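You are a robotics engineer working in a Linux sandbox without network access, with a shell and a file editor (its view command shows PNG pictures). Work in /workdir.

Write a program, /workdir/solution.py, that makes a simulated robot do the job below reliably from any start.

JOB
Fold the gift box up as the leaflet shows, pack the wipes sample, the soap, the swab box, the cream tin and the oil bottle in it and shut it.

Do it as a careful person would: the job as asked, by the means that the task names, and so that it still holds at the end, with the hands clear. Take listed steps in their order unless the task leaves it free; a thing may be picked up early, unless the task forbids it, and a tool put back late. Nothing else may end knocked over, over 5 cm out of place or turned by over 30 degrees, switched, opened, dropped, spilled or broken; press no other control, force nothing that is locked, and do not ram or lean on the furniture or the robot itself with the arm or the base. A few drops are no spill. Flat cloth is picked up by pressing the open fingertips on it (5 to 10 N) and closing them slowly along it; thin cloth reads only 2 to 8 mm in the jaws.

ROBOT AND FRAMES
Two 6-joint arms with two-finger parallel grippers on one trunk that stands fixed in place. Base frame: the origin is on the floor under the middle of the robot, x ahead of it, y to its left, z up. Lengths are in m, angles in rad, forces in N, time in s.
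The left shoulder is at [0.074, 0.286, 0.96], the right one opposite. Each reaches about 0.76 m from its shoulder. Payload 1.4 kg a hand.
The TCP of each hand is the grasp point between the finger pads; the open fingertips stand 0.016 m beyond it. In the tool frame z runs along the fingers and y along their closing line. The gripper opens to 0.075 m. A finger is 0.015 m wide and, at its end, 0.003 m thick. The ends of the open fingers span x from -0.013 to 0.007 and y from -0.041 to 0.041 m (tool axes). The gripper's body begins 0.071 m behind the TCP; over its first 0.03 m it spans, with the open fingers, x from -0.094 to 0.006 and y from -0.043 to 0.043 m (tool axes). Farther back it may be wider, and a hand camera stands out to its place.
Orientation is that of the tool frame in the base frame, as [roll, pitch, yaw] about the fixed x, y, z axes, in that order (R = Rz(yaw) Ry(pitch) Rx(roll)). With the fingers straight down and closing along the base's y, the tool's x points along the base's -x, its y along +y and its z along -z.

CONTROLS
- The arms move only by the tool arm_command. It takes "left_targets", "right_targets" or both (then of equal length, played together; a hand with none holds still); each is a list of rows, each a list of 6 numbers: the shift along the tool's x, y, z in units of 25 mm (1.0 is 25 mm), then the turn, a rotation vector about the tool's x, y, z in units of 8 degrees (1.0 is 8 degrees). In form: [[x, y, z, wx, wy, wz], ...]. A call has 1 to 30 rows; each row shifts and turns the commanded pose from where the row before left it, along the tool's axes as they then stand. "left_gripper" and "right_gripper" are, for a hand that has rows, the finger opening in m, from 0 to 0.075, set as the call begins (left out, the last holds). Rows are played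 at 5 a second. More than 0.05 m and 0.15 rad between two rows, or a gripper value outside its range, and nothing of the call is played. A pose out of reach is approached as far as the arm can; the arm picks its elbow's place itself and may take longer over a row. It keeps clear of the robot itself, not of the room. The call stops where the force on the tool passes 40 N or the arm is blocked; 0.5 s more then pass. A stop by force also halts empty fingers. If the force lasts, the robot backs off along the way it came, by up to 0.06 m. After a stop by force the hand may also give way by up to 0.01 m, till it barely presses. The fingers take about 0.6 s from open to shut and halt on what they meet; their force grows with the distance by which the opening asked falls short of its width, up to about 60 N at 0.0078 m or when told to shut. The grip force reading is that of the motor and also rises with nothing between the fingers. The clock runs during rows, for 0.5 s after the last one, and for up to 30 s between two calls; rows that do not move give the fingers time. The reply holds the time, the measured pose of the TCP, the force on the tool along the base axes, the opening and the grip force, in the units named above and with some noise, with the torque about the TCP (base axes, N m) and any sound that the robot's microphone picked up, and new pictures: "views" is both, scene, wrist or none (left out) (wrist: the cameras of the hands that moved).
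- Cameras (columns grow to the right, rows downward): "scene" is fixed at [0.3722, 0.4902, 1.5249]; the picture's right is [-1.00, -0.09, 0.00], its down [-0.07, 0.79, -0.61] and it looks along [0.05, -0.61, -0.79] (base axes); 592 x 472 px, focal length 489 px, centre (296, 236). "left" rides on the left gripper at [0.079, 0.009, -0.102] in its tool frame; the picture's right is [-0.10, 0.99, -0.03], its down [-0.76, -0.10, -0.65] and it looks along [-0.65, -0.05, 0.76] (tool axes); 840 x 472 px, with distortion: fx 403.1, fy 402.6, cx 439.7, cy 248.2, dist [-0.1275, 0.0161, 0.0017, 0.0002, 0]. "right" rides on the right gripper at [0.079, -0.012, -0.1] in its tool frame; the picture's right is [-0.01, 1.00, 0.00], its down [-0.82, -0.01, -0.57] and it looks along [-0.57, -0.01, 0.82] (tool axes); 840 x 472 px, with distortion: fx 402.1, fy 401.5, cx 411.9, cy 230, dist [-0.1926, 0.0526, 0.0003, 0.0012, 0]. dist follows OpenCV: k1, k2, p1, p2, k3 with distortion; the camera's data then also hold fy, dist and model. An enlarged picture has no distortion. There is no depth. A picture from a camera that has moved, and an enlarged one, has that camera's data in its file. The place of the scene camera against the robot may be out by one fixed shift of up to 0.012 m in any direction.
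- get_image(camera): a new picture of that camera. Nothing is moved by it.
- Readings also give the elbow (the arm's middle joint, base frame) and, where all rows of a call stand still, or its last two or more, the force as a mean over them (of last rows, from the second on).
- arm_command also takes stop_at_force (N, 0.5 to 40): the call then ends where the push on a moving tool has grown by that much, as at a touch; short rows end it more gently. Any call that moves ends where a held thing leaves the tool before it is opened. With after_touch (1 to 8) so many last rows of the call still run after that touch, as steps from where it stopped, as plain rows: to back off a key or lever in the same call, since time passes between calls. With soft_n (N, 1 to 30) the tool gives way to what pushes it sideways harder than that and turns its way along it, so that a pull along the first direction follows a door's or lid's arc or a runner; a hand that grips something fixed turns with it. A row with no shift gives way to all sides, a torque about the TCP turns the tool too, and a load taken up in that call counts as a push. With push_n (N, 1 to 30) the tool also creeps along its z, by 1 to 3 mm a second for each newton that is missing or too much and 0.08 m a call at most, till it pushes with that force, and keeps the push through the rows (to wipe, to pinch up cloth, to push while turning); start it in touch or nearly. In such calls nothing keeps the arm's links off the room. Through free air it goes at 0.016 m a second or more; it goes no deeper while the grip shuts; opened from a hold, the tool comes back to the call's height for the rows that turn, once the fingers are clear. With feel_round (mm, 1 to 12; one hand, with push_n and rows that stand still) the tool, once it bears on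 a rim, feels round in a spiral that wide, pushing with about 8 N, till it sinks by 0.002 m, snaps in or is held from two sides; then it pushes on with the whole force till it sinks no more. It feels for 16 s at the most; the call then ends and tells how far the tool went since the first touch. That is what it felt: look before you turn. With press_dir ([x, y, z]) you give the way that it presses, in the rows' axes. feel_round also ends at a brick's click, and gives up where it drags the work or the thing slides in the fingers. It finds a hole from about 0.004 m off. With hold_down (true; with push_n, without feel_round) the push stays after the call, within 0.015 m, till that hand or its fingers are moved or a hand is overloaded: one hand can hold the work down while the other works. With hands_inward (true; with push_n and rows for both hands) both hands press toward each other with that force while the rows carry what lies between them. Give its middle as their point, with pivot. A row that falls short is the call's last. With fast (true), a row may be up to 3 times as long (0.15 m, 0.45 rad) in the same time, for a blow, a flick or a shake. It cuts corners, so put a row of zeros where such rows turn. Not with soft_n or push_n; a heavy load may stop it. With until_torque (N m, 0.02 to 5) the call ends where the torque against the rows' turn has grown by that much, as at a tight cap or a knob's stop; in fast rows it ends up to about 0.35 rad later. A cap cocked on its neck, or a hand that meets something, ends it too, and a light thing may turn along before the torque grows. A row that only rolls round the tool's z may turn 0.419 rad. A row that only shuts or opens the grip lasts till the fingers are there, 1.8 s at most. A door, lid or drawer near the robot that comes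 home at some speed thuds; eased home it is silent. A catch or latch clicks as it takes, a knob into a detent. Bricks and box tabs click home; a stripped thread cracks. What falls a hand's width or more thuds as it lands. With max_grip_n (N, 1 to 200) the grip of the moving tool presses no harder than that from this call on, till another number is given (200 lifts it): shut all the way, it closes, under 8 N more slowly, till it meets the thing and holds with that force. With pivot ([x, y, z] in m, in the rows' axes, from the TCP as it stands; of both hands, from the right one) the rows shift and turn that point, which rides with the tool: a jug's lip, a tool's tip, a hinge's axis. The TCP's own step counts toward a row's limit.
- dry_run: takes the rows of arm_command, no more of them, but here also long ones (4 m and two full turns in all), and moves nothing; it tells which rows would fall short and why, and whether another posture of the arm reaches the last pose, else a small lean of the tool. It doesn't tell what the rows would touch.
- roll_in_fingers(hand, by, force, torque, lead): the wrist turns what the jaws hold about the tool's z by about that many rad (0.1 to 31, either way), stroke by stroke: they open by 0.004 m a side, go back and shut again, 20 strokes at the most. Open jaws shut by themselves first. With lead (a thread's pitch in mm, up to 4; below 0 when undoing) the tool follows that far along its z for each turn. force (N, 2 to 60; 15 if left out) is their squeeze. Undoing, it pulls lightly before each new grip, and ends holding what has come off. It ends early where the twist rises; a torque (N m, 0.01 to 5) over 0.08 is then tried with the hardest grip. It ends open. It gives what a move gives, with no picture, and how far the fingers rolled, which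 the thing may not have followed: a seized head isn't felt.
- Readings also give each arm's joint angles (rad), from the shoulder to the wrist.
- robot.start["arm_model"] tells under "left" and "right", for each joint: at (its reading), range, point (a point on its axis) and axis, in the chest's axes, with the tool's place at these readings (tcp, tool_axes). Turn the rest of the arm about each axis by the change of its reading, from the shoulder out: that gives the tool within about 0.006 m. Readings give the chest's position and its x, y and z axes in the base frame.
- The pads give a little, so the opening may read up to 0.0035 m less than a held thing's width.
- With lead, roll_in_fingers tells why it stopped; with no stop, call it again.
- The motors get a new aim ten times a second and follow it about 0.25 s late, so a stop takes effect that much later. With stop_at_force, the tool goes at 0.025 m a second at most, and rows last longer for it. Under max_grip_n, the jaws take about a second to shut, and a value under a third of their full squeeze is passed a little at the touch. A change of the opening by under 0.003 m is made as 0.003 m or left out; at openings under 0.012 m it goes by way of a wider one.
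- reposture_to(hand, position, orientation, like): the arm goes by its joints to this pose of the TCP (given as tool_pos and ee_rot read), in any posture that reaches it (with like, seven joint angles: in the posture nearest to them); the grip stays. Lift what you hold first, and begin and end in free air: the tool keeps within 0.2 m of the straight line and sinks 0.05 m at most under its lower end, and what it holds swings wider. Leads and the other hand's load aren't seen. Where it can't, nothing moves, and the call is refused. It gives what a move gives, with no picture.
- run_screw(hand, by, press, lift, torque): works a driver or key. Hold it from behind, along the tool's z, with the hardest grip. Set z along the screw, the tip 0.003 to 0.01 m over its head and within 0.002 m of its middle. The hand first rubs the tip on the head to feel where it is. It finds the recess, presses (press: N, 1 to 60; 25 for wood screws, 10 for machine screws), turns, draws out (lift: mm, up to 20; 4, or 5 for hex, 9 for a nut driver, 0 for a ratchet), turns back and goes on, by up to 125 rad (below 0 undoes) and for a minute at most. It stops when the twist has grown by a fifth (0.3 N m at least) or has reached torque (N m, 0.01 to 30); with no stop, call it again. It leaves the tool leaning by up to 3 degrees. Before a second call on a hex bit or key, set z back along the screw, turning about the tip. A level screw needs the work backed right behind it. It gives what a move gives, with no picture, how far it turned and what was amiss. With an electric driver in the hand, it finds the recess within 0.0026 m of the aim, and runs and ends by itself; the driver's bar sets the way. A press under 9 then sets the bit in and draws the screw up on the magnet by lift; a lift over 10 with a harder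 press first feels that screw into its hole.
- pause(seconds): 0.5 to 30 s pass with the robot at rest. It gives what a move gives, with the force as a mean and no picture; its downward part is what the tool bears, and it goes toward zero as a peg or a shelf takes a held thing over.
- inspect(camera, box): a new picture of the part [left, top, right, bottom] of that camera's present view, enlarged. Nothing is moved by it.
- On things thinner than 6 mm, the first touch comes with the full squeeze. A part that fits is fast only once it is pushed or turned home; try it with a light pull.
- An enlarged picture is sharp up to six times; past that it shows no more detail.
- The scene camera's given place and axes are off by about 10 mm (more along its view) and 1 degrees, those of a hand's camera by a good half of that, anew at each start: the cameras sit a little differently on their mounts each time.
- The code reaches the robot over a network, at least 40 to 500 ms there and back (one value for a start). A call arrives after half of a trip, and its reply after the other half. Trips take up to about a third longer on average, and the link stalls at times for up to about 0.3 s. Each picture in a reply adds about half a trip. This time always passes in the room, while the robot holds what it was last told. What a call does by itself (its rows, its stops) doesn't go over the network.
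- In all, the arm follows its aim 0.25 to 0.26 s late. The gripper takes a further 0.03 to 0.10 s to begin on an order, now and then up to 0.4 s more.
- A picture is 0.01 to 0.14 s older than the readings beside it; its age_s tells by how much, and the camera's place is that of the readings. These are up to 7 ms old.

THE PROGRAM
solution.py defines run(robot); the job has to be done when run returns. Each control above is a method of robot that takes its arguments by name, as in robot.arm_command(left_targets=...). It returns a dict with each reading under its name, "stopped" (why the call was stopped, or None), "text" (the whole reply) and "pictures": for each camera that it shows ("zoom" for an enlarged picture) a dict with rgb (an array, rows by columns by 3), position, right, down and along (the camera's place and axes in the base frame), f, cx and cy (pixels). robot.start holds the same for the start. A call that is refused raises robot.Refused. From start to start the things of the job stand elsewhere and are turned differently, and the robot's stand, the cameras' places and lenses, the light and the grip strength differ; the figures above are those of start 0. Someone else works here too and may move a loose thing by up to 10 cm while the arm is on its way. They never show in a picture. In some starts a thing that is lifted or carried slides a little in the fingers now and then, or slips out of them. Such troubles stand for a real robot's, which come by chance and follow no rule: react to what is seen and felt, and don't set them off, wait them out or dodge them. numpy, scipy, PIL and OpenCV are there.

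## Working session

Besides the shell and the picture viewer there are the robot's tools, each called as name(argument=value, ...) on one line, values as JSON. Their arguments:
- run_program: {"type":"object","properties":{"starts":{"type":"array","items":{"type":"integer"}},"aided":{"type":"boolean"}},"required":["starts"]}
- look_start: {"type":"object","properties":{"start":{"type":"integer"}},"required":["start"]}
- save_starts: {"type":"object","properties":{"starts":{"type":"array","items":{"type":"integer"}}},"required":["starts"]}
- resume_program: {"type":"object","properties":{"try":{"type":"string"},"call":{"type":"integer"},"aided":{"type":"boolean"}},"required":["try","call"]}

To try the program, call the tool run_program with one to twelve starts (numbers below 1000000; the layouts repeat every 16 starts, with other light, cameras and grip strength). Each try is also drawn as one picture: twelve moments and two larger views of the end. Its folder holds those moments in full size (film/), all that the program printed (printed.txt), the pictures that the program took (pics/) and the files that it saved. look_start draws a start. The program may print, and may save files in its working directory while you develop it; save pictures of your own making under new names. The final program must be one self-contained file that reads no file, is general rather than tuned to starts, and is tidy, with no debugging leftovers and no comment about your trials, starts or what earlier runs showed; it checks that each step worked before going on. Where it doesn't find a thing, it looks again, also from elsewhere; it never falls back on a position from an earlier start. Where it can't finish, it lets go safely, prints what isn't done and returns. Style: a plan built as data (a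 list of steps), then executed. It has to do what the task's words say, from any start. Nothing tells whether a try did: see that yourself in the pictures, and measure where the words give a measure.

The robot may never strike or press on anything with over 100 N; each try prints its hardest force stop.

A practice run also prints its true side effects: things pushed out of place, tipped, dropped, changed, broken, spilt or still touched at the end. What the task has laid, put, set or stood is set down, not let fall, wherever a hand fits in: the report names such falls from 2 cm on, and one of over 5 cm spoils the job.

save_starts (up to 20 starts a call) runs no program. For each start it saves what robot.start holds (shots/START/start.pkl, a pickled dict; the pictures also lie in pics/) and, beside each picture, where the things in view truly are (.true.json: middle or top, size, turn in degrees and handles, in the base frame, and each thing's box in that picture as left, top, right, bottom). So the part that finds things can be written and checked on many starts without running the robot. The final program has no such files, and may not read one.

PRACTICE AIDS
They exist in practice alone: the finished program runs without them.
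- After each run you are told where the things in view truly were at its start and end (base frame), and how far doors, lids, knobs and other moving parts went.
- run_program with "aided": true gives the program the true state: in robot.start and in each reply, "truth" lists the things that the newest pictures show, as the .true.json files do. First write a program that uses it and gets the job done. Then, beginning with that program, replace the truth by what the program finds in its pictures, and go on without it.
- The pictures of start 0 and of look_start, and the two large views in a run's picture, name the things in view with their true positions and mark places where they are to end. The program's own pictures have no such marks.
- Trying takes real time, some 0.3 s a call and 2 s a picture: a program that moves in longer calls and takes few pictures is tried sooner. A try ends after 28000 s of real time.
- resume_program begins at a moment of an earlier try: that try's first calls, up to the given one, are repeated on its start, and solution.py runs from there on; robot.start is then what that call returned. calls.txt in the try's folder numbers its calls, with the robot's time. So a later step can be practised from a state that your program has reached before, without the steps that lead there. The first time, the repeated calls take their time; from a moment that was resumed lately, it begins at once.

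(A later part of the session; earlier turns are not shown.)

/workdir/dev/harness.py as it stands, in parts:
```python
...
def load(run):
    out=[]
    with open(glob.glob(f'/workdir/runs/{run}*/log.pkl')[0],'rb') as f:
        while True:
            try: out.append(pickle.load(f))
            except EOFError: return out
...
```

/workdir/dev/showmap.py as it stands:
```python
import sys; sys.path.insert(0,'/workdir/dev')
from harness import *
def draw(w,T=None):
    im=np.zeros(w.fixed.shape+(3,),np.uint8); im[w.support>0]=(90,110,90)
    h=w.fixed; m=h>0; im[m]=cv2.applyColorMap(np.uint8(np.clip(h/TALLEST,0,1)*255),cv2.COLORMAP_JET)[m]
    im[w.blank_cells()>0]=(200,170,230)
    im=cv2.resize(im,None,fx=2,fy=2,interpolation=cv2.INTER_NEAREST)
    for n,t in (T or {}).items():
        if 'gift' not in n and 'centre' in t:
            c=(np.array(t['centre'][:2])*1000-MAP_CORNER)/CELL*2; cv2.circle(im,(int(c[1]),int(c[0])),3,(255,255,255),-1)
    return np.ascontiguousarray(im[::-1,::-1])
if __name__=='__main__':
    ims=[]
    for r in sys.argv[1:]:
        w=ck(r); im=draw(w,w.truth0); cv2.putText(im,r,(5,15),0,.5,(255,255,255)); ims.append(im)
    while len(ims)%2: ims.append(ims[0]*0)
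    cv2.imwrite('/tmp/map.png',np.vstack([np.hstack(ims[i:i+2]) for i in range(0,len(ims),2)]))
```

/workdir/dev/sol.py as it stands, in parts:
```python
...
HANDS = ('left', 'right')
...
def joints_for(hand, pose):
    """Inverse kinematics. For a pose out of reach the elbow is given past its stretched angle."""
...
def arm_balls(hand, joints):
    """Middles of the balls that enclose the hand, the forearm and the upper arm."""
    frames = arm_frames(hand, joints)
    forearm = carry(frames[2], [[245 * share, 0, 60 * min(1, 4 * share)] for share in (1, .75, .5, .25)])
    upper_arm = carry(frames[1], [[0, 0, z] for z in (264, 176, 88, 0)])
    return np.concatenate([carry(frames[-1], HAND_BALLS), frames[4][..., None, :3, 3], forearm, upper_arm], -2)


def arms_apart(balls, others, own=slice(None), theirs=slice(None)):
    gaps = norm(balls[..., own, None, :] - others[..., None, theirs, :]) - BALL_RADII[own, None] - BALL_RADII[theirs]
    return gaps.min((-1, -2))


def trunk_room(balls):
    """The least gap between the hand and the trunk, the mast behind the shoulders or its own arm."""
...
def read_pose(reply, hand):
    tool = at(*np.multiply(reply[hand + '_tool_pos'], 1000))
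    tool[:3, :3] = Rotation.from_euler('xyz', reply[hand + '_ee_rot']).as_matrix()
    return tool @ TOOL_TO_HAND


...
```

run_program(starts=[0,1,2,3,4,5,6,7], aided=true)

```text
start 0: the program ran to its end; ended at 142 s after 63 calls; force stops 0; side effects: none; picture: runs/067_start0/film.png
truly, at the start (base frame, m): gift box middle [0.414, 0.071, 0.737], turned -87.0 degrees; wipes sample middle [0.337, -0.27, 0.747], turned 70.0 degrees; gift box inside top [0.416, 0.071, 0.739], turned -87.0 degrees; soap middle [0.511, -0.357, 0.746], turned 128.0 degrees; swab box middle [0.572, -0.136, 0.745], turned 70.0 degrees; cream tin middle [0.36, -0.189, 0.745], turned 3.0 degrees; oil bottle middle [0.437, -0.3, 0.745], turned 75.0 degrees; gift box inner wall middle [0.276, 0.064, 0.737], turned to 0.0 degrees (shut 90.0, open 0.0); gift box wall top middle [0.301, 0.065, 0.737], turned to 0.0 degrees (shut 90.0, open 0.0); gift box front wall middle [0.327, 0.067, 0.737], turned to -0.1 degrees (shut 90.0, open 0.0); gift box right front ear middle [0.332, -0.077, 0.737], turned to -0.0 degrees (shut 90.0, open 0.0); gift box left front ear middle [0.318, 0.21, 0.737], turned to -0.0 degrees (shut 90.0, open 0.0); gift box right side middle [0.421, -0.073, 0.737], turned to -0.0 degrees (shut 90.0, open 0.0); gift box left side middle [0.407, 0.215, 0.737], turned to -0.0 degrees (shut 90.0, open 0.0); gift box back wall middle [0.501, 0.075, 0.737], turned to -0.0 degrees (shut 90.0, open 0.0); gift box right back ear middle [0.507, -0.069, 0.737], turned to 0.0 degrees (shut 90.0, open 0.0)
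truly, at the end (base frame, m): gift box middle [0.414, 0.071, 0.737], turned -87.0 degrees; wipes sample middle [0.337, -0.27, 0.747], turned 70.0 degrees; gift box inside top [0.416, 0.071, 0.739], turned -87.0 degrees; soap middle [0.511, -0.357, 0.746], turned 128.0 degrees; swab box middle [0.572, -0.136, 0.745], turned 70.0 degrees; cream tin middle [0.36, -0.189, 0.745], turned 3.0 degrees; oil bottle middle [0.437, -0.3, 0.745], turned 75.0 degrees; gift box left front ear middle [0.318, 0.21, 0.737], turned to -0.0 degrees (shut 90.0, open 0.0); tub nozzle middle [0.424, 0.392, 0.749], turned -145.0 degrees; gift box left side middle [0.407, 0.215, 0.737], turned to -0.0 degrees (shut 90.0, open 0.0); gift box right front ear middle [0.332, -0.077, 0.737], turned to -0.0 degrees (shut 90.0, open 0.0); wipes roll middle [0.42, 0.574, 0.777], turned -114.0 degrees; gift box inner wall middle [0.276, 0.064, 0.737], turned to 0.0 degrees (shut 90.0, open 0.0); gift box wall top middle [0.301, 0.065, 0.737], turned to 0.0 degrees (shut 90.0, open 0.0); gift box right side middle [0.421, -0.073, 0.737], turned to -0.0 degrees (shut 90.0, open 0.0); gift box left back ear middle [0.493, 0.218, 0.737], turned to 0.0 degrees (shut 90.0, open 0.0)
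truly, parts that move: gift box inner wall turns from 90 (shut) to 0 (open) degrees: 0 at the start, 0 to 0 on the way, 0 at the end; gift box wall top turns from 90 (shut) to 0 (open) degrees: 0 at the start, 0 to 0 on the way, 0 at the end; gift box front wall turns from 90 (shut) to 0 (open) degrees: -0.1 at the start, -0.1 to -0.1 on the way, -0.1 at the end; gift box right front ear turns from 90 (shut) to 0 (open) degrees: -0 at the start, -0 to -0 on the way, -0 at the end; gift box left front ear turns from 90 (shut) to 0 (open) degrees: -0 at the start, -0 to -0 on the way, -0 at the end; gift box right side turns from 90 (shut) to 0 (open) degrees: -0 at the start, -0 to -0 on the way, -0 at the end; gift box left side turns from 90 (shut) to 0 (open) degrees: -0 at the start, -0 to -0 on the way, -0 at the end; gift box back wall turns from 90 (shut) to 0 (open) degrees: -0 at the start, -0 to -0 on the way, -0 at the end

start 1: the program ran to its end; ended at 153 s after 63 calls; force stops 0; side effects: none; picture: runs/067_start1/film.png
truly, at the start (base frame, m): gift box middle [0.449, 0.17, 0.739], turned -23.0 degrees; wipes sample middle [0.367, -0.203, 0.748], turned -87.0 degrees; gift box inside top [0.45, 0.171, 0.74], turned -23.0 degrees; soap middle [0.557, -0.069, 0.747], turned 163.0 degrees; swab box middle [0.33, -0.033, 0.746], turned -72.0 degrees; cream tin middle [0.298, -0.2, 0.746], turned -76.0 degrees; oil bottle middle [0.434, -0.13, 0.746], turned 99.0 degrees; gift box left front ear middle [0.282, 0.144, 0.739], turned to -0.0 degrees (shut 90.0, open 0.0); gift box left side middle [0.316, 0.226, 0.739], turned to -0.0 degrees (shut 90.0, open 0.0); gift box front wall middle [0.415, 0.09, 0.739], turned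 to -0.1 degrees (shut 90.0, open 0.0); gift box wall top middle [0.405, 0.066, 0.739], turned to 0.0 degrees (shut 90.0, open 0.0); gift box inner wall middle [0.395, 0.043, 0.739], turned to 0.0 degrees (shut 90.0, open 0.0); gift box left back ear middle [0.35, 0.305, 0.739], turned to 0.0 degrees (shut 90.0, open 0.0); gift box back wall middle [0.483, 0.25, 0.739], turned to -0.0 degrees (shut 90.0, open 0.0); gift box left lid wing middle [0.393, 0.379, 0.739], turned to 0.0 degrees (shut 90.0, open 0.0); gift box right front ear middle [0.547, 0.031, 0.739], turned to -0.0 degrees (shut 90.0, open 0.0)
truly, at the end (base frame, m): gift box middle [0.449, 0.17, 0.739], turned -23.0 degrees; gift box inside top [0.45, 0.171, 0.74], turned -23.0 degrees; soap middle [0.557, -0.069, 0.747], turned 163.0 degrees; swab box middle [0.33, -0.033, 0.746], turned -72.0 degrees; cream tin middle [0.298, -0.2, 0.746], turned -76.0 degrees; oil bottle middle [0.434, -0.13, 0.746], turned 99.0 degrees; gift box left lid wing middle [0.393, 0.379, 0.739], turned to 0.0 degrees (shut 90.0, open 0.0); gift box lid flap middle [0.545, 0.396, 0.739], turned to -0.0 degrees (shut 90.0, open 0.0); gift box lid middle [0.515, 0.325, 0.739], turned to 0.1 degrees (shut 90.0, open 0.0); tub nozzle middle [0.561, 0.51, 0.75], turned -88.0 degrees; gift box left back ear middle [0.35, 0.305, 0.739], turned to 0.0 degrees (shut 90.0, open 0.0); gift box inner wall middle [0.395, 0.043, 0.739], turned to 0.0 degrees (shut 90.0, open 0.0); tub nozzle middle [0.48, 0.571, 0.75], turned -66.0 degrees; gift box back wall middle [0.483, 0.25, 0.739], turned to -0.0 degrees (shut 90.0, open 0.0); gift box wall top middle [0.405, 0.066, 0.739], turned to 0.0 degrees (shut 90.0, open 0.0); gift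 box front wall middle [0.415, 0.09, 0.739], turned to -0.1 degrees (shut 90.0, open 0.0)
truly, parts that move: gift box left front ear turns from 90 (shut) to 0 (open) degrees: -0 at the start, -0 to -0 on the way, -0 at the end; gift box left side turns from 90 (shut) to 0 (open) degrees: -0 at the start, -0 to -0 on the way, -0 at the end; gift box front wall turns from 90 (shut) to 0 (open) degrees: -0.1 at the start, -0.1 to -0.1 on the way, -0.1 at the end; gift box wall top turns from 90 (shut) to 0 (open) degrees: 0 at the start, 0 to 0 on the way, 0 at the end; gift box inner wall turns from 90 (shut) to 0 (open) degrees: 0 at the start, 0 to 0 on the way, 0 at the end; gift box left back ear turns from 90 (shut) to 0 (open) degrees: 0 at the start, 0 to 0 on the way, 0 at the end; gift box back wall turns from 90 (shut) to 0 (open) degrees: -0 at the start, -0 to -0 on the way, -0 at the end; gift box left lid wing turns from 90 (shut) to 0 (open) degrees: 0 at the start, 0 to 0 on the way, 0 at the end

start 2: the program ran to its end; ended at 143 s after 63 calls; force stops 0; side effects: none; picture: runs/067_start2/film.png
truly, at the start (base frame, m): gift box middle [0.367, 0.252, 0.743], turned -23.0 degrees; wipes sample middle [0.339, 0.049, 0.752], turned -179.0 degrees; gift box inside top [0.368, 0.254, 0.744], turned -23.0 degrees; soap middle [0.25, -0.024, 0.751], turned 168.0 degrees; swab box middle [0.387, -0.071, 0.75], turned 21.0 degrees; cream tin middle [0.508, -0.006, 0.75], turned 115.0 degrees; oil bottle middle [0.303, -0.094, 0.75], turned 102.0 degrees; gift box back wall middle [0.401, 0.332, 0.743], turned to -0.0 degrees (shut 90.0, open 0.0); gift box front wall middle [0.333, 0.172, 0.743], turned to -0.1 degrees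 (shut 90.0, open 0.0); gift box left side middle [0.235, 0.309, 0.743], turned to -0.0 degrees (shut 90.0, open 0.0); gift box wall top middle [0.323, 0.149, 0.743], turned to 0.0 degrees (shut 90.0, open 0.0); gift box left back ear middle [0.269, 0.388, 0.743], turned to 0.0 degrees (shut 90.0, open 0.0); gift box inner wall middle [0.313, 0.125, 0.743], turned to 0.0 degrees (shut 90.0, open 0.0); gift box left front ear middle [0.2, 0.227, 0.743], turned to -0.0 degrees (shut 90.0, open 0.0); gift box lid middle [0.433, 0.407, 0.743], turned to 0.1 degrees (shut 90.0, open 0.0); gift box right side middle [0.5, 0.196, 0.743], turned to -0.0 degrees (shut 90.0, open 0.0)
truly, at the end (base frame, m): gift box middle [0.367, 0.252, 0.743], turned -23.0 degrees; wipes sample middle [0.339, 0.049, 0.752], turned -179.0 degrees; gift box inside top [0.368, 0.254, 0.744], turned -23.0 degrees; soap middle [0.25, -0.024, 0.751], turned 168.0 degrees; swab box middle [0.387, -0.071, 0.75], turned 21.0 degrees; cream tin middle [0.508, -0.006, 0.75], turned 115.0 degrees; oil bottle middle [0.303, -0.094, 0.75], turned 102.0 degrees; gift box back wall middle [0.401, 0.332, 0.743], turned to -0.0 degrees (shut 90.0, open 0.0); gift box left side middle [0.235, 0.309, 0.743], turned to -0.0 degrees (shut 90.0, open 0.0); gift box left back ear middle [0.269, 0.388, 0.743], turned to 0.0 degrees (shut 90.0, open 0.0); gift box front wall middle [0.333, 0.172, 0.743], turned to -0.1 degrees (shut 90.0, open 0.0); gift box lid middle [0.433, 0.407, 0.743], turned to 0.1 degrees (shut 90.0, open 0.0); gift box left front ear middle [0.2, 0.227, 0.743], turned to -0.0 degrees (shut 90.0, open 0.0); gift box left lid wing middle [0.311, 0.462, 0.743], turned to 0.0 degrees (shut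 90.0, open 0.0); gift box wall top middle [0.323, 0.149, 0.743], turned to 0.0 degrees (shut 90.0, open 0.0); gift box inner wall middle [0.313, 0.125, 0.743], turned to 0.0 degrees (shut 90.0, open 0.0)
truly, parts that move: gift box back wall turns from 90 (shut) to 0 (open) degrees: -0 at the start, -0 to -0 on the way, -0 at the end; gift box front wall turns from 90 (shut) to 0 (open) degrees: -0.1 at the start, -0.1 to -0.1 on the way, -0.1 at the end; gift box left side turns from 90 (shut) to 0 (open) degrees: -0 at the start, -0 to -0 on the way, -0 at the end; gift box wall top turns from 90 (shut) to 0 (open) degrees: 0 at the start, 0 to 0 on the way, 0 at the end; gift box left back ear turns from 90 (shut) to 0 (open) degrees: 0 at the start, 0 to 0 on the way, 0 at the end; gift box inner wall turns from 90 (shut) to 0 (open) degrees: 0 at the start, 0 to 0 on the way, 0 at the end; gift box left front ear turns from 90 (shut) to 0 (open) degrees: -0 at the start, -0 to -0 on the way, -0 at the end; gift box lid turns from 90 (shut) to 0 (open) degrees: 0.1 at the start, 0.1 to 0.1 on the way, 0.1 at the end

start 3: the program ran to its end; ended at 141 s after 64 calls; force stops 0; side effects: none; picture: runs/067_start3/film.png
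truly, at the start (base frame, m): gift box middle [0.291, 0.141, 0.743], turned -73.0 degrees; wipes sample middle [0.474, -0.17, 0.753], turned 150.0 degrees; gift box inside top [0.293, 0.142, 0.745], turned -73.0 degrees; soap middle [0.458, -0.061, 0.752], turned -16.0 degrees; swab box middle [0.32, -0.143, 0.751], turned 86.0 degrees; cream tin middle [0.258, -0.06, 0.753], turned 62.0 degrees; oil bottle middle [0.362, -0.076, 0.751], turned -20.0 degrees; gift box right front ear middle [0.247, -0.023, 0.743], turned to -0.0 degrees (shut 90.0, open 0.0); gift box right side middle [0.333, 0.003, 0.743], turned to -0.0 degrees (shut 90.0, open 0.0); gift box back wall middle [0.374, 0.166, 0.743], turned to -0.0 degrees (shut 90.0, open 0.0); gift box front wall middle [0.208, 0.116, 0.743], turned to -0.0 degrees (shut 90.0, open 0.0); gift box wall top middle [0.183, 0.109, 0.743], turned to -0.0 degrees (shut 90.0, open 0.0); gift box inner wall middle [0.159, 0.101, 0.743], turned to -0.0 degrees (shut 90.0, open 0.0); gift box right back ear middle [0.415, 0.028, 0.743], turned to 0.0 degrees (shut 90.0, open 0.0); gift box left side middle [0.25, 0.279, 0.743], turned to 0.0 degrees (shut 90.0, open 0.0); gift box lid middle [0.452, 0.19, 0.743], turned to -0.0 degrees (shut 90.0, open 0.0)
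truly, at the end (base frame, m): gift box middle [0.291, 0.141, 0.743], turned -73.0 degrees; wipes sample middle [0.474, -0.17, 0.753], turned 150.0 degrees; gift box inside top [0.293, 0.142, 0.745], turned -73.0 degrees; soap middle [0.458, -0.061, 0.752], turned -16.0 degrees; swab box middle [0.32, -0.143, 0.751], turned 86.0 degrees; cream tin middle [0.258, -0.06, 0.753], turned 62.0 degrees; oil bottle middle [0.362, -0.076, 0.751], turned -20.0 degrees; gift box left lid wing middle [0.416, 0.318, 0.743], turned to 0.0 degrees (shut 90.0, open 0.0); gift box left back ear middle [0.332, 0.304, 0.743], turned to 0.0 degrees (shut 90.0, open 0.0); gift box left side middle [0.25, 0.279, 0.743], turned to 0.0 degrees (shut 90.0, open 0.0); tub nozzle middle [0.253, 0.533, 0.755], turned -97.0 degrees; gift box lid middle [0.452, 0.19, 0.743], turned to -0.0 degrees (shut 90.0, open 0.0); gift box back wall middle [0.374, 0.166, 0.743], turned to -0.0 degrees (shut 90.0, open 0.0); gift box lid flap middle [0.526, 0.212, 0.743], turned to 0.0 degrees (shut 90.0, open 0.0); gift box left front ear middle [0.164, 0.253, 0.743], turned to 0.0 degrees (shut 90.0, open 0.0); tub nozzle middle [0.156, 0.498, 0.755], turned -119.0 degrees
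truly, parts that move: gift box right front ear turns from 90 (shut) to 0 (open) degrees: -0 at the start, -0 to -0 on the way, -0 at the end; gift box right side turns from 90 (shut) to 0 (open) degrees: -0 at the start, -0 to -0 on the way, -0 at the end; gift box back wall turns from 90 (shut) to 0 (open) degrees: -0 at the start, -0 to -0 on the way, -0 at the end; gift box front wall turns from 90 (shut) to 0 (open) degrees: -0 at the start, -0 to -0 on the way, -0 at the end; gift box wall top turns from 90 (shut) to 0 (open) degrees: -0 at the start, -0 to -0 on the way, -0 at the end; gift box inner wall turns from 90 (shut) to 0 (open) degrees: -0 at the start, -0 to -0 on the way, -0 at the end; gift box right back ear turns from 90 (shut) to 0 (open) degrees: 0 at the start, 0 to 0 on the way, 0 at the end; gift box left side turns from 90 (shut) to 0 (open) degrees: 0 at the start, 0 to 0 on the way, 0 at the end

start 4: the program ran to its end; ended at 147 s after 66 calls; force stops 0; side effects: none; picture: runs/067_start4/film.png
truly, at the start (base frame, m): gift box middle [0.336, 0.264, 0.732], turned 76.0 degrees; wipes sample middle [0.553, 0.061, 0.742], turned 102.0 degrees; gift box inside top [0.334, 0.265, 0.734], turned 76.0 degrees; soap middle [0.461, 0.046, 0.741], turned -104.0 degrees; swab box middle [0.346, 0.05, 0.74], turned 135.0 degrees; cream tin middle [0.505, -0.052, 0.74], turned -154.0 degrees; oil bottle middle [0.393, -0.085, 0.74], turned 21.0 degrees; gift box back wall middle [0.252, 0.286, 0.732], turned to -0.0 degrees (shut 90.0, open 0.0); gift box lid middle [0.173, 0.306, 0.732], turned to 0.1 degrees (shut 90.0, open 0.0); gift box front wall middle [0.42, 0.243, 0.732], turned to -0.1 degrees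 (shut 90.0, open 0.0); gift box left side middle [0.301, 0.125, 0.732], turned to -0.0 degrees (shut 90.0, open 0.0); gift box left back ear middle [0.217, 0.146, 0.732], turned to 0.0 degrees (shut 90.0, open 0.0); gift box wall top middle [0.445, 0.237, 0.732], turned to 0.0 degrees (shut 90.0, open 0.0); gift box right side middle [0.371, 0.404, 0.732], turned to -0.0 degrees (shut 90.0, open 0.0); gift box right back ear middle [0.288, 0.425, 0.732], turned to 0.0 degrees (shut 90.0, open 0.0); gift box left lid wing middle [0.137, 0.177, 0.732], turned to 0.0 degrees (shut 90.0, open 0.0)
truly, at the end (base frame, m): gift box middle [0.336, 0.264, 0.732], turned 76.0 degrees; wipes sample middle [0.553, 0.061, 0.742], turned 102.0 degrees; gift box inside top [0.334, 0.265, 0.734], turned 76.0 degrees; soap middle [0.461, 0.046, 0.741], turned -104.0 degrees; swab box middle [0.346, 0.05, 0.74], turned 135.0 degrees; oil bottle middle [0.393, -0.085, 0.74], turned 21.0 degrees; gift box right back ear middle [0.288, 0.425, 0.732], turned to 0.0 degrees (shut 90.0, open 0.0); gift box right side middle [0.371, 0.404, 0.732], turned to -0.0 degrees (shut 90.0, open 0.0); gift box right lid wing middle [0.203, 0.436, 0.732], turned to 0.0 degrees (shut 90.0, open 0.0); gift box back wall middle [0.252, 0.286, 0.732], turned to -0.0 degrees (shut 90.0, open 0.0); gift box right front ear middle [0.458, 0.382, 0.732], turned to -0.0 degrees (shut 90.0, open 0.0); gift box lid middle [0.173, 0.306, 0.732], turned to 0.1 degrees (shut 90.0, open 0.0); gift box left front ear middle [0.387, 0.103, 0.732], turned to -0.0 degrees (shut 90.0, open 0.0); gift box front wall middle [0.42, 0.243, 0.732], turned to -0.1 degrees (shut 90.0, open 0.0); gift box left side middle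 [0.301, 0.125, 0.732], turned to -0.0 degrees (shut 90.0, open 0.0); gift box wall top middle [0.445, 0.237, 0.732], turned to 0.0 degrees (shut 90.0, open 0.0)
truly, parts that move: gift box back wall turns from 90 (shut) to 0 (open) degrees: -0 at the start, -0 to -0 on the way, -0 at the end; gift box lid turns from 90 (shut) to 0 (open) degrees: 0.1 at the start, 0.1 to 0.1 on the way, 0.1 at the end; gift box front wall turns from 90 (shut) to 0 (open) degrees: -0.1 at the start, -0.1 to -0.1 on the way, -0.1 at the end; gift box left side turns from 90 (shut) to 0 (open) degrees: -0 at the start, -0 to -0 on the way, -0 at the end; gift box left back ear turns from 90 (shut) to 0 (open) degrees: 0 at the start, 0 to 0 on the way, 0 at the end; gift box wall top turns from 90 (shut) to 0 (open) degrees: 0 at the start, 0 to 0 on the way, 0 at the end; gift box right side turns from 90 (shut) to 0 (open) degrees: -0 at the start, -0 to -0 on the way, -0 at the end; gift box right back ear turns from 90 (shut) to 0 (open) degrees: 0 at the start, 0 to 0 on the way, 0 at the end

start 5: the program ran to its end; ended at 136 s after 61 calls; force stops 0; side effects: none; picture: runs/067_start5/film.png
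truly, at the start (base frame, m): gift box middle [0.394, 0.336, 0.741], turned -9.0 degrees; wipes sample middle [0.413, -0.049, 0.75], turned -55.0 degrees; gift box inside top [0.394, 0.337, 0.742], turned -9.0 degrees; soap middle [0.509, -0.054, 0.749], turned -83.0 degrees; swab box middle [0.396, 0.087, 0.748], turned 14.0 degrees; cream tin middle [0.468, -0.131, 0.748], turned 13.0 degrees; oil bottle middle [0.253, -0.049, 0.748], turned 116.0 degrees; gift box wall top middle [0.376, 0.225, 0.741], turned to 0.0 degrees (shut 90.0, open 0.0); gift box inner wall middle [0.372, 0.2, 0.741], turned to 0.0 degrees (shut 90.0, open 0.0); gift box front wall middle [0.38, 0.25, 0.741], turned to -0.1 degrees (shut 90.0, open 0.0); gift box left front ear middle [0.237, 0.27, 0.741], turned to -0.0 degrees (shut 90.0, open 0.0); gift box left side middle [0.251, 0.358, 0.741], turned to -0.0 degrees (shut 90.0, open 0.0); gift box right front ear middle [0.522, 0.225, 0.741], turned to -0.0 degrees (shut 90.0, open 0.0); gift box back wall middle [0.407, 0.421, 0.741], turned to -0.0 degrees (shut 90.0, open 0.0); gift box right side middle [0.536, 0.313, 0.741], turned to -0.0 degrees (shut 90.0, open 0.0); gift box left back ear middle [0.265, 0.443, 0.741], turned to 0.0 degrees (shut 90.0, open 0.0)
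truly, at the end (base frame, m): gift box middle [0.394, 0.336, 0.741], turned -9.0 degrees; wipes sample middle [0.413, -0.049, 0.75], turned -55.0 degrees; gift box inside top [0.394, 0.337, 0.742], turned -9.0 degrees; soap middle [0.509, -0.054, 0.749], turned -83.0 degrees; swab box middle [0.396, 0.087, 0.748], turned 14.0 degrees; cream tin middle [0.468, -0.131, 0.748], turned 13.0 degrees; oil bottle middle [0.253, -0.049, 0.748], turned 116.0 degrees; gift box left lid wing middle [0.288, 0.526, 0.741], turned to 0.0 degrees (shut 90.0, open 0.0); gift box left back ear middle [0.265, 0.443, 0.741], turned to 0.0 degrees (shut 90.0, open 0.0); tub nozzle middle [0.28, 0.604, 0.752], turned -126.0 degrees; gift box left side middle [0.251, 0.358, 0.741], turned to -0.0 degrees (shut 90.0, open 0.0); gift box lid middle [0.42, 0.502, 0.741], turned to 0.1 degrees (shut 90.0, open 0.0); gift box back wall middle [0.407, 0.421, 0.741], turned to -0.0 degrees (shut 90.0, open 0.0); gift box lid flap middle [0.432, 0.578, 0.741], turned to -0.0 degrees (shut 90.0, open 0.0); tub nozzle middle [0.425, 0.661, 0.752], turned -33.0 degrees; wipes roll middle [0.331, 0.765, 0.781], turned -58.0 degrees
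truly, parts that move: gift box wall top turns from 90 (shut) to 0 (open) degrees: 0 at the start, 0 to 0 on the way, 0 at the end; gift box inner wall turns from 90 (shut) to 0 (open) degrees: 0 at the start, 0 to 0 on the way, 0 at the end; gift box front wall turns from 90 (shut) to 0 (open) degrees: -0.1 at the start, -0.1 to -0.1 on the way, -0.1 at the end; gift box left front ear turns from 90 (shut) to 0 (open) degrees: -0 at the start, -0 to -0 on the way, -0 at the end; gift box left side turns from 90 (shut) to 0 (open) degrees: -0 at the start, -0 to -0 on the way, -0 at the end; gift box right front ear turns from 90 (shut) to 0 (open) degrees: -0 at the start, -0 to -0 on the way, -0 at the end; gift box back wall turns from 90 (shut) to 0 (open) degrees: -0 at the start, -0 to -0 on the way, -0 at the end; gift box right side turns from 90 (shut) to 0 (open) degrees: -0 at the start, -0 to -0 on the way, -0 at the end

start 6: the program ran to its end; ended at 153 s after 62 calls; force stops 0; side effects: none; picture: runs/067_start6/film.png
truly, at the start (base frame, m): gift box middle [0.375, 0.277, 0.742], turned -118.0 degrees; wipes sample middle [0.588, -0.012, 0.751], turned -67.0 degrees; gift box inside top [0.376, 0.276, 0.743], turned -118.0 degrees; soap middle [0.496, -0.166, 0.75], turned 112.0 degrees; swab box middle [0.416, -0.08, 0.749], turned 53.0 degrees; cream tin middle [0.345, -0.12, 0.749], turned 113.0 degrees; oil bottle middle [0.597, -0.119, 0.749], turned 11.0 degrees; gift box right side middle [0.307, 0.149, 0.742], turned to -0.0 degrees (shut 90.0, open 0.0); gift box right front ear middle [0.228, 0.191, 0.742], turned to -0.0 degrees (shut 90.0, open 0.0); gift box right back ear middle [0.383, 0.109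, 0.742], turned to 0.0 degrees (shut 90.0, open 0.0); gift box front wall middle [0.298, 0.318, 0.742], turned to -0.1 degrees (shut 90.0, open 0.0); gift box wall top middle [0.275, 0.33, 0.742], turned to 0.0 degrees (shut 90.0, open 0.0); gift box inner wall middle [0.253, 0.341, 0.742], turned to 0.0 degrees (shut 90.0, open 0.0); gift box back wall middle [0.451, 0.236, 0.742], turned to -0.0 degrees (shut 90.0, open 0.0); gift box right lid wing middle [0.463, 0.079, 0.742], turned to 0.0 degrees (shut 90.0, open 0.0); gift box lid middle [0.523, 0.198, 0.742], turned to 0.1 degrees (shut 90.0, open 0.0)
truly, at the end (base frame, m): gift box middle [0.375, 0.277, 0.742], turned -118.0 degrees; wipes sample middle [0.588, -0.012, 0.751], turned -67.0 degrees; gift box inside top [0.376, 0.276, 0.743], turned -118.0 degrees; soap middle [0.496, -0.166, 0.75], turned 112.0 degrees; swab box middle [0.416, -0.08, 0.749], turned 53.0 degrees; cream tin middle [0.345, -0.12, 0.749], turned 113.0 degrees; oil bottle middle [0.597, -0.119, 0.749], turned 11.0 degrees; gift box left back ear middle [0.518, 0.364, 0.742], turned to 0.0 degrees (shut 90.0, open 0.0); gift box left side middle [0.442, 0.404, 0.742], turned to -0.0 degrees (shut 90.0, open 0.0); gift box back wall middle [0.451, 0.236, 0.742], turned to -0.0 degrees (shut 90.0, open 0.0); gift box left lid wing middle [0.588, 0.315, 0.742], turned to 0.0 degrees (shut 90.0, open 0.0); gift box lid middle [0.523, 0.198, 0.742], turned to 0.1 degrees (shut 90.0, open 0.0); gift box left front ear middle [0.363, 0.446, 0.742], turned to -0.0 degrees (shut 90.0, open 0.0); gift box right lid wing middle [0.463, 0.079, 0.742], turned to 0.0 degrees (shut 90.0, open 0.0); gift box front wall middle [0.298, 0.318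, 0.742], turned to -0.1 degrees (shut 90.0, open 0.0); tub nozzle middle [0.418, 0.509, 0.753], turned -125.0 degrees
truly, parts that move: gift box right side turns from 90 (shut) to 0 (open) degrees: -0 at the start, -0 to -0 on the way, -0 at the end; gift box right front ear turns from 90 (shut) to 0 (open) degrees: -0 at the start, -0 to -0 on the way, -0 at the end; gift box right back ear turns from 90 (shut) to 0 (open) degrees: 0 at the start, 0 to 0 on the way, 0 at the end; gift box front wall turns from 90 (shut) to 0 (open) degrees: -0.1 at the start, -0.1 to -0.1 on the way, -0.1 at the end; gift box wall top turns from 90 (shut) to 0 (open) degrees: 0 at the start, 0 to 0 on the way, 0 at the end; gift box inner wall turns from 90 (shut) to 0 (open) degrees: 0 at the start, 0 to 0 on the way, 0 at the end; gift box back wall turns from 90 (shut) to 0 (open) degrees: -0 at the start, -0 to -0 on the way, -0 at the end; gift box right lid wing turns from 90 (shut) to 0 (open) degrees: 0 at the start, 0 to 0 on the way, 0 at the end

start 7: the program crashed; ended at 152 s after 59 calls; force stops 0; side effects: none; picture: runs/067_start7/film.png
truly, at the start (base frame, m): gift box middle [0.452, 0.218, 0.751], turned -97.0 degrees; wipes sample middle [0.459, -0.239, 0.761], turned -92.0 degrees; gift box inside top [0.454, 0.218, 0.753], turned -97.0 degrees; soap middle [0.592, -0.1, 0.76], turned -77.0 degrees; swab box middle [0.286, -0.206, 0.759], turned 82.0 degrees; cream tin middle [0.323, -0.095, 0.759], turned 174.0 degrees; oil bottle middle [0.348, -0.021, 0.759], turned 66.0 degrees; gift box front wall middle [0.366, 0.228, 0.751], turned to -0.1 degrees (shut 90.0, open 0.0); gift box wall top middle [0.34, 0.231,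 0.751], turned to 0.0 degrees (shut 90.0, open 0.0); gift box inner wall middle [0.315, 0.234, 0.751], turned to 0.0 degrees (shut 90.0, open 0.0); gift box right front ear middle [0.347, 0.085, 0.751], turned to -0.0 degrees (shut 90.0, open 0.0); gift box right side middle [0.435, 0.075, 0.751], turned to -0.0 degrees (shut 90.0, open 0.0); gift box back wall middle [0.538, 0.208, 0.751], turned to -0.0 degrees (shut 90.0, open 0.0); gift box left front ear middle [0.38, 0.371, 0.751], turned to -0.0 degrees (shut 90.0, open 0.0); gift box left side middle [0.469, 0.361, 0.751], turned to -0.0 degrees (shut 90.0, open 0.0); gift box right back ear middle [0.521, 0.065, 0.751], turned to 0.0 degrees (shut 90.0, open 0.0)
truly, at the end (base frame, m): gift box middle [0.452, 0.218, 0.751], turned -97.0 degrees; wipes sample middle [0.459, -0.239, 0.761], turned -92.0 degrees; gift box inside top [0.454, 0.218, 0.753], turned -97.0 degrees; soap middle [0.592, -0.1, 0.76], turned -77.0 degrees; swab box middle [0.286, -0.206, 0.759], turned 82.0 degrees; cream tin middle [0.323, -0.095, 0.759], turned 174.0 degrees; oil bottle middle [0.348, -0.021, 0.759], turned 66.0 degrees; gift box back wall middle [0.538, 0.208, 0.751], turned to -0.0 degrees (shut 90.0, open 0.0); gift box front wall middle [0.366, 0.228, 0.751], turned to -0.1 degrees (shut 90.0, open 0.0); gift box lid middle [0.619, 0.198, 0.751], turned to 0.1 degrees (shut 90.0, open 0.0); gift box right side middle [0.435, 0.075, 0.751], turned to -0.0 degrees (shut 90.0, open 0.0); gift box right back ear middle [0.521, 0.065, 0.751], turned to 0.0 degrees (shut 90.0, open 0.0); gift box wall top middle [0.34, 0.231, 0.751], turned to 0.0 degrees (shut 90.0, open 0.0); gift box left side middle [0.469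, 0.361, 0.751], turned to -0.0 degrees (shut 90.0, open 0.0); gift box left back ear middle [0.555, 0.351, 0.751], turned to 0.0 degrees (shut 90.0, open 0.0); gift box inner wall middle [0.315, 0.234, 0.751], turned to 0.0 degrees (shut 90.0, open 0.0)
truly, parts that move: gift box front wall turns from 90 (shut) to 0 (open) degrees: -0.1 at the start, -0.1 to -0.1 on the way, -0.1 at the end; gift box wall top turns from 90 (shut) to 0 (open) degrees: 0 at the start, 0 to 0 on the way, 0 at the end; gift box inner wall turns from 90 (shut) to 0 (open) degrees: 0 at the start, 0 to 0 on the way, 0 at the end; gift box right front ear turns from 90 (shut) to 0 (open) degrees: -0 at the start, -0 to -0 on the way, -0 at the end; gift box right side turns from 90 (shut) to 0 (open) degrees: -0 at the start, -0 to -0 on the way, -0 at the end; gift box back wall turns from 90 (shut) to 0 (open) degrees: -0 at the start, -0 to -0 on the way, -0 at the end; gift box left front ear turns from 90 (shut) to 0 (open) degrees: -0 at the start, -0 to -0 on the way, -0 at the end; gift box left side turns from 90 (shut) to 0 (open) degrees: -0 at the start, -0 to -0 on the way, -0 at the end
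Traceback (most recent call last):
  File "solution.py", line 7, in run
    for h in HANDS: w.take_watch(h,pts[::7])
                    ~~~~~~~~~~~~^^^^^^^^^^^^
  File "/workdir/dev/sol.py", line 1197, in take_watch
    self.travel(hand, joints[cost.argmin()], settle=2)
    ~~~~~~~~~~~^^^^^^^^^^^^^^^^^^^^^^^^^^^^^^^^^^^^^^^
  File "/workdir/dev/sol.py", line 1178, in travel
    self.driver.play({hand: rows + rows[-1:] * settle}, **grip_of(hand, opening))
    ~~~~~~~~~~~~~~~~^^^^^^^^^^^^^^^^^^^^^^^^^^^^^^^^^^^^^^^^^^^^^^^^^^^^^^^^^^^^^
  File "/workdir/dev/sol.py", line 270, in play
    raise Mishap(f'a move ended early ({why})')
sol.Mishap: a move ended early (right hand out of reach, approached as far as the arm can)
```

```bash
cd /workdir && dev/o 8
```

```text
== 067_start0
survey [417.5 64. -88.] 734.2329445901198 20 24 118.80072259902954
ck 63 box [414 71 737] -87 t 141.5
== 067_start1
survey [444.5 168.7 -23.2] 734.4752699289271 20 24 123.61668729782104
ck 63 box [449 170 739] -23 t 151.2
== 067_start2
survey [369.9 258.1 -21.7] 738.0906718859841 20 24 121.17843914031982
ck 63 box [367 252 743] -23 t 141.9
== 067_start3
survey [303.1 140.6 -73.] 738.7868914275251 20 24 122.30148816108704
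ck 64 box [291 141 743] -73 t 139.9
== 067_start4
survey [334.6 263.2 75.3] 729.3996057349872 20 24 122.78172183036804
ck 66 box [336 264 732] 76 t 146.5
== 067_start5
survey [383.2 335.4 -9.2] 738.8784578809418 19 24 115.76518630981445
ck 61 box [394 336 741] -9 t 135.0
== 067_start6
survey [361.9 273.3 -118.6] 742.8332007979208 20 24 126.18996953964233
ck 62 box [375 277 742] -118 t 150.4
== 067_start7
survey [442.4 219.5 -96.2] 750.50539637134 20 24 126.76711559295654
```

```bash
cd /workdir
python - <<'P'
import sys; sys.path.insert(0,'/workdir/dev')
from harness import *
L=load('067_start7')
for e in L[-2:]:
    r=e['r']; print(e['n'],e['name'],[l for l in r['text'].split('\n') if 'reach' in l],[len(v) for k,v in e['kw'].items() if 'targ' in k])
    J={h:joints_for(h,read_pose(r,h)) for h in HANDS}; print(J, arms_apart(*[arm_balls(h,J[h]) for h in HANDS]),[trunk_room(arm_balls(h,J[h])) for h in HANDS])
P
python dev/showmap.py 067_start{0,1,2,3,4,5}
```

```text
58 arm_command [] [28]
{'left': array([-32.1,  35. , -14.2,  63.2,  42.6,  56.8]), 'right': array([-59.6,   4.2,   5.4,  79.5,  -0.1,   0.1])} 437.34430837215655 [np.float64(169.41818071477223), np.float64(69.1267761627584)]
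59 arm_command ['right hand out of reach, approached as far as the arm can: row 30 (row 30: the arm would meet the other arm; short by 0.019 m and 0.035 rad)'] [30]
{'left': array([-32.1,  35. , -14.1,  63.2,  42.6,  56.8]), 'right': array([ 63.4,  10.8,  -8.3,  63. , -41.8,  55.5])} 37.989951103175486 [np.float64(169.45479213391152), np.float64(140.74595986351346)]
```

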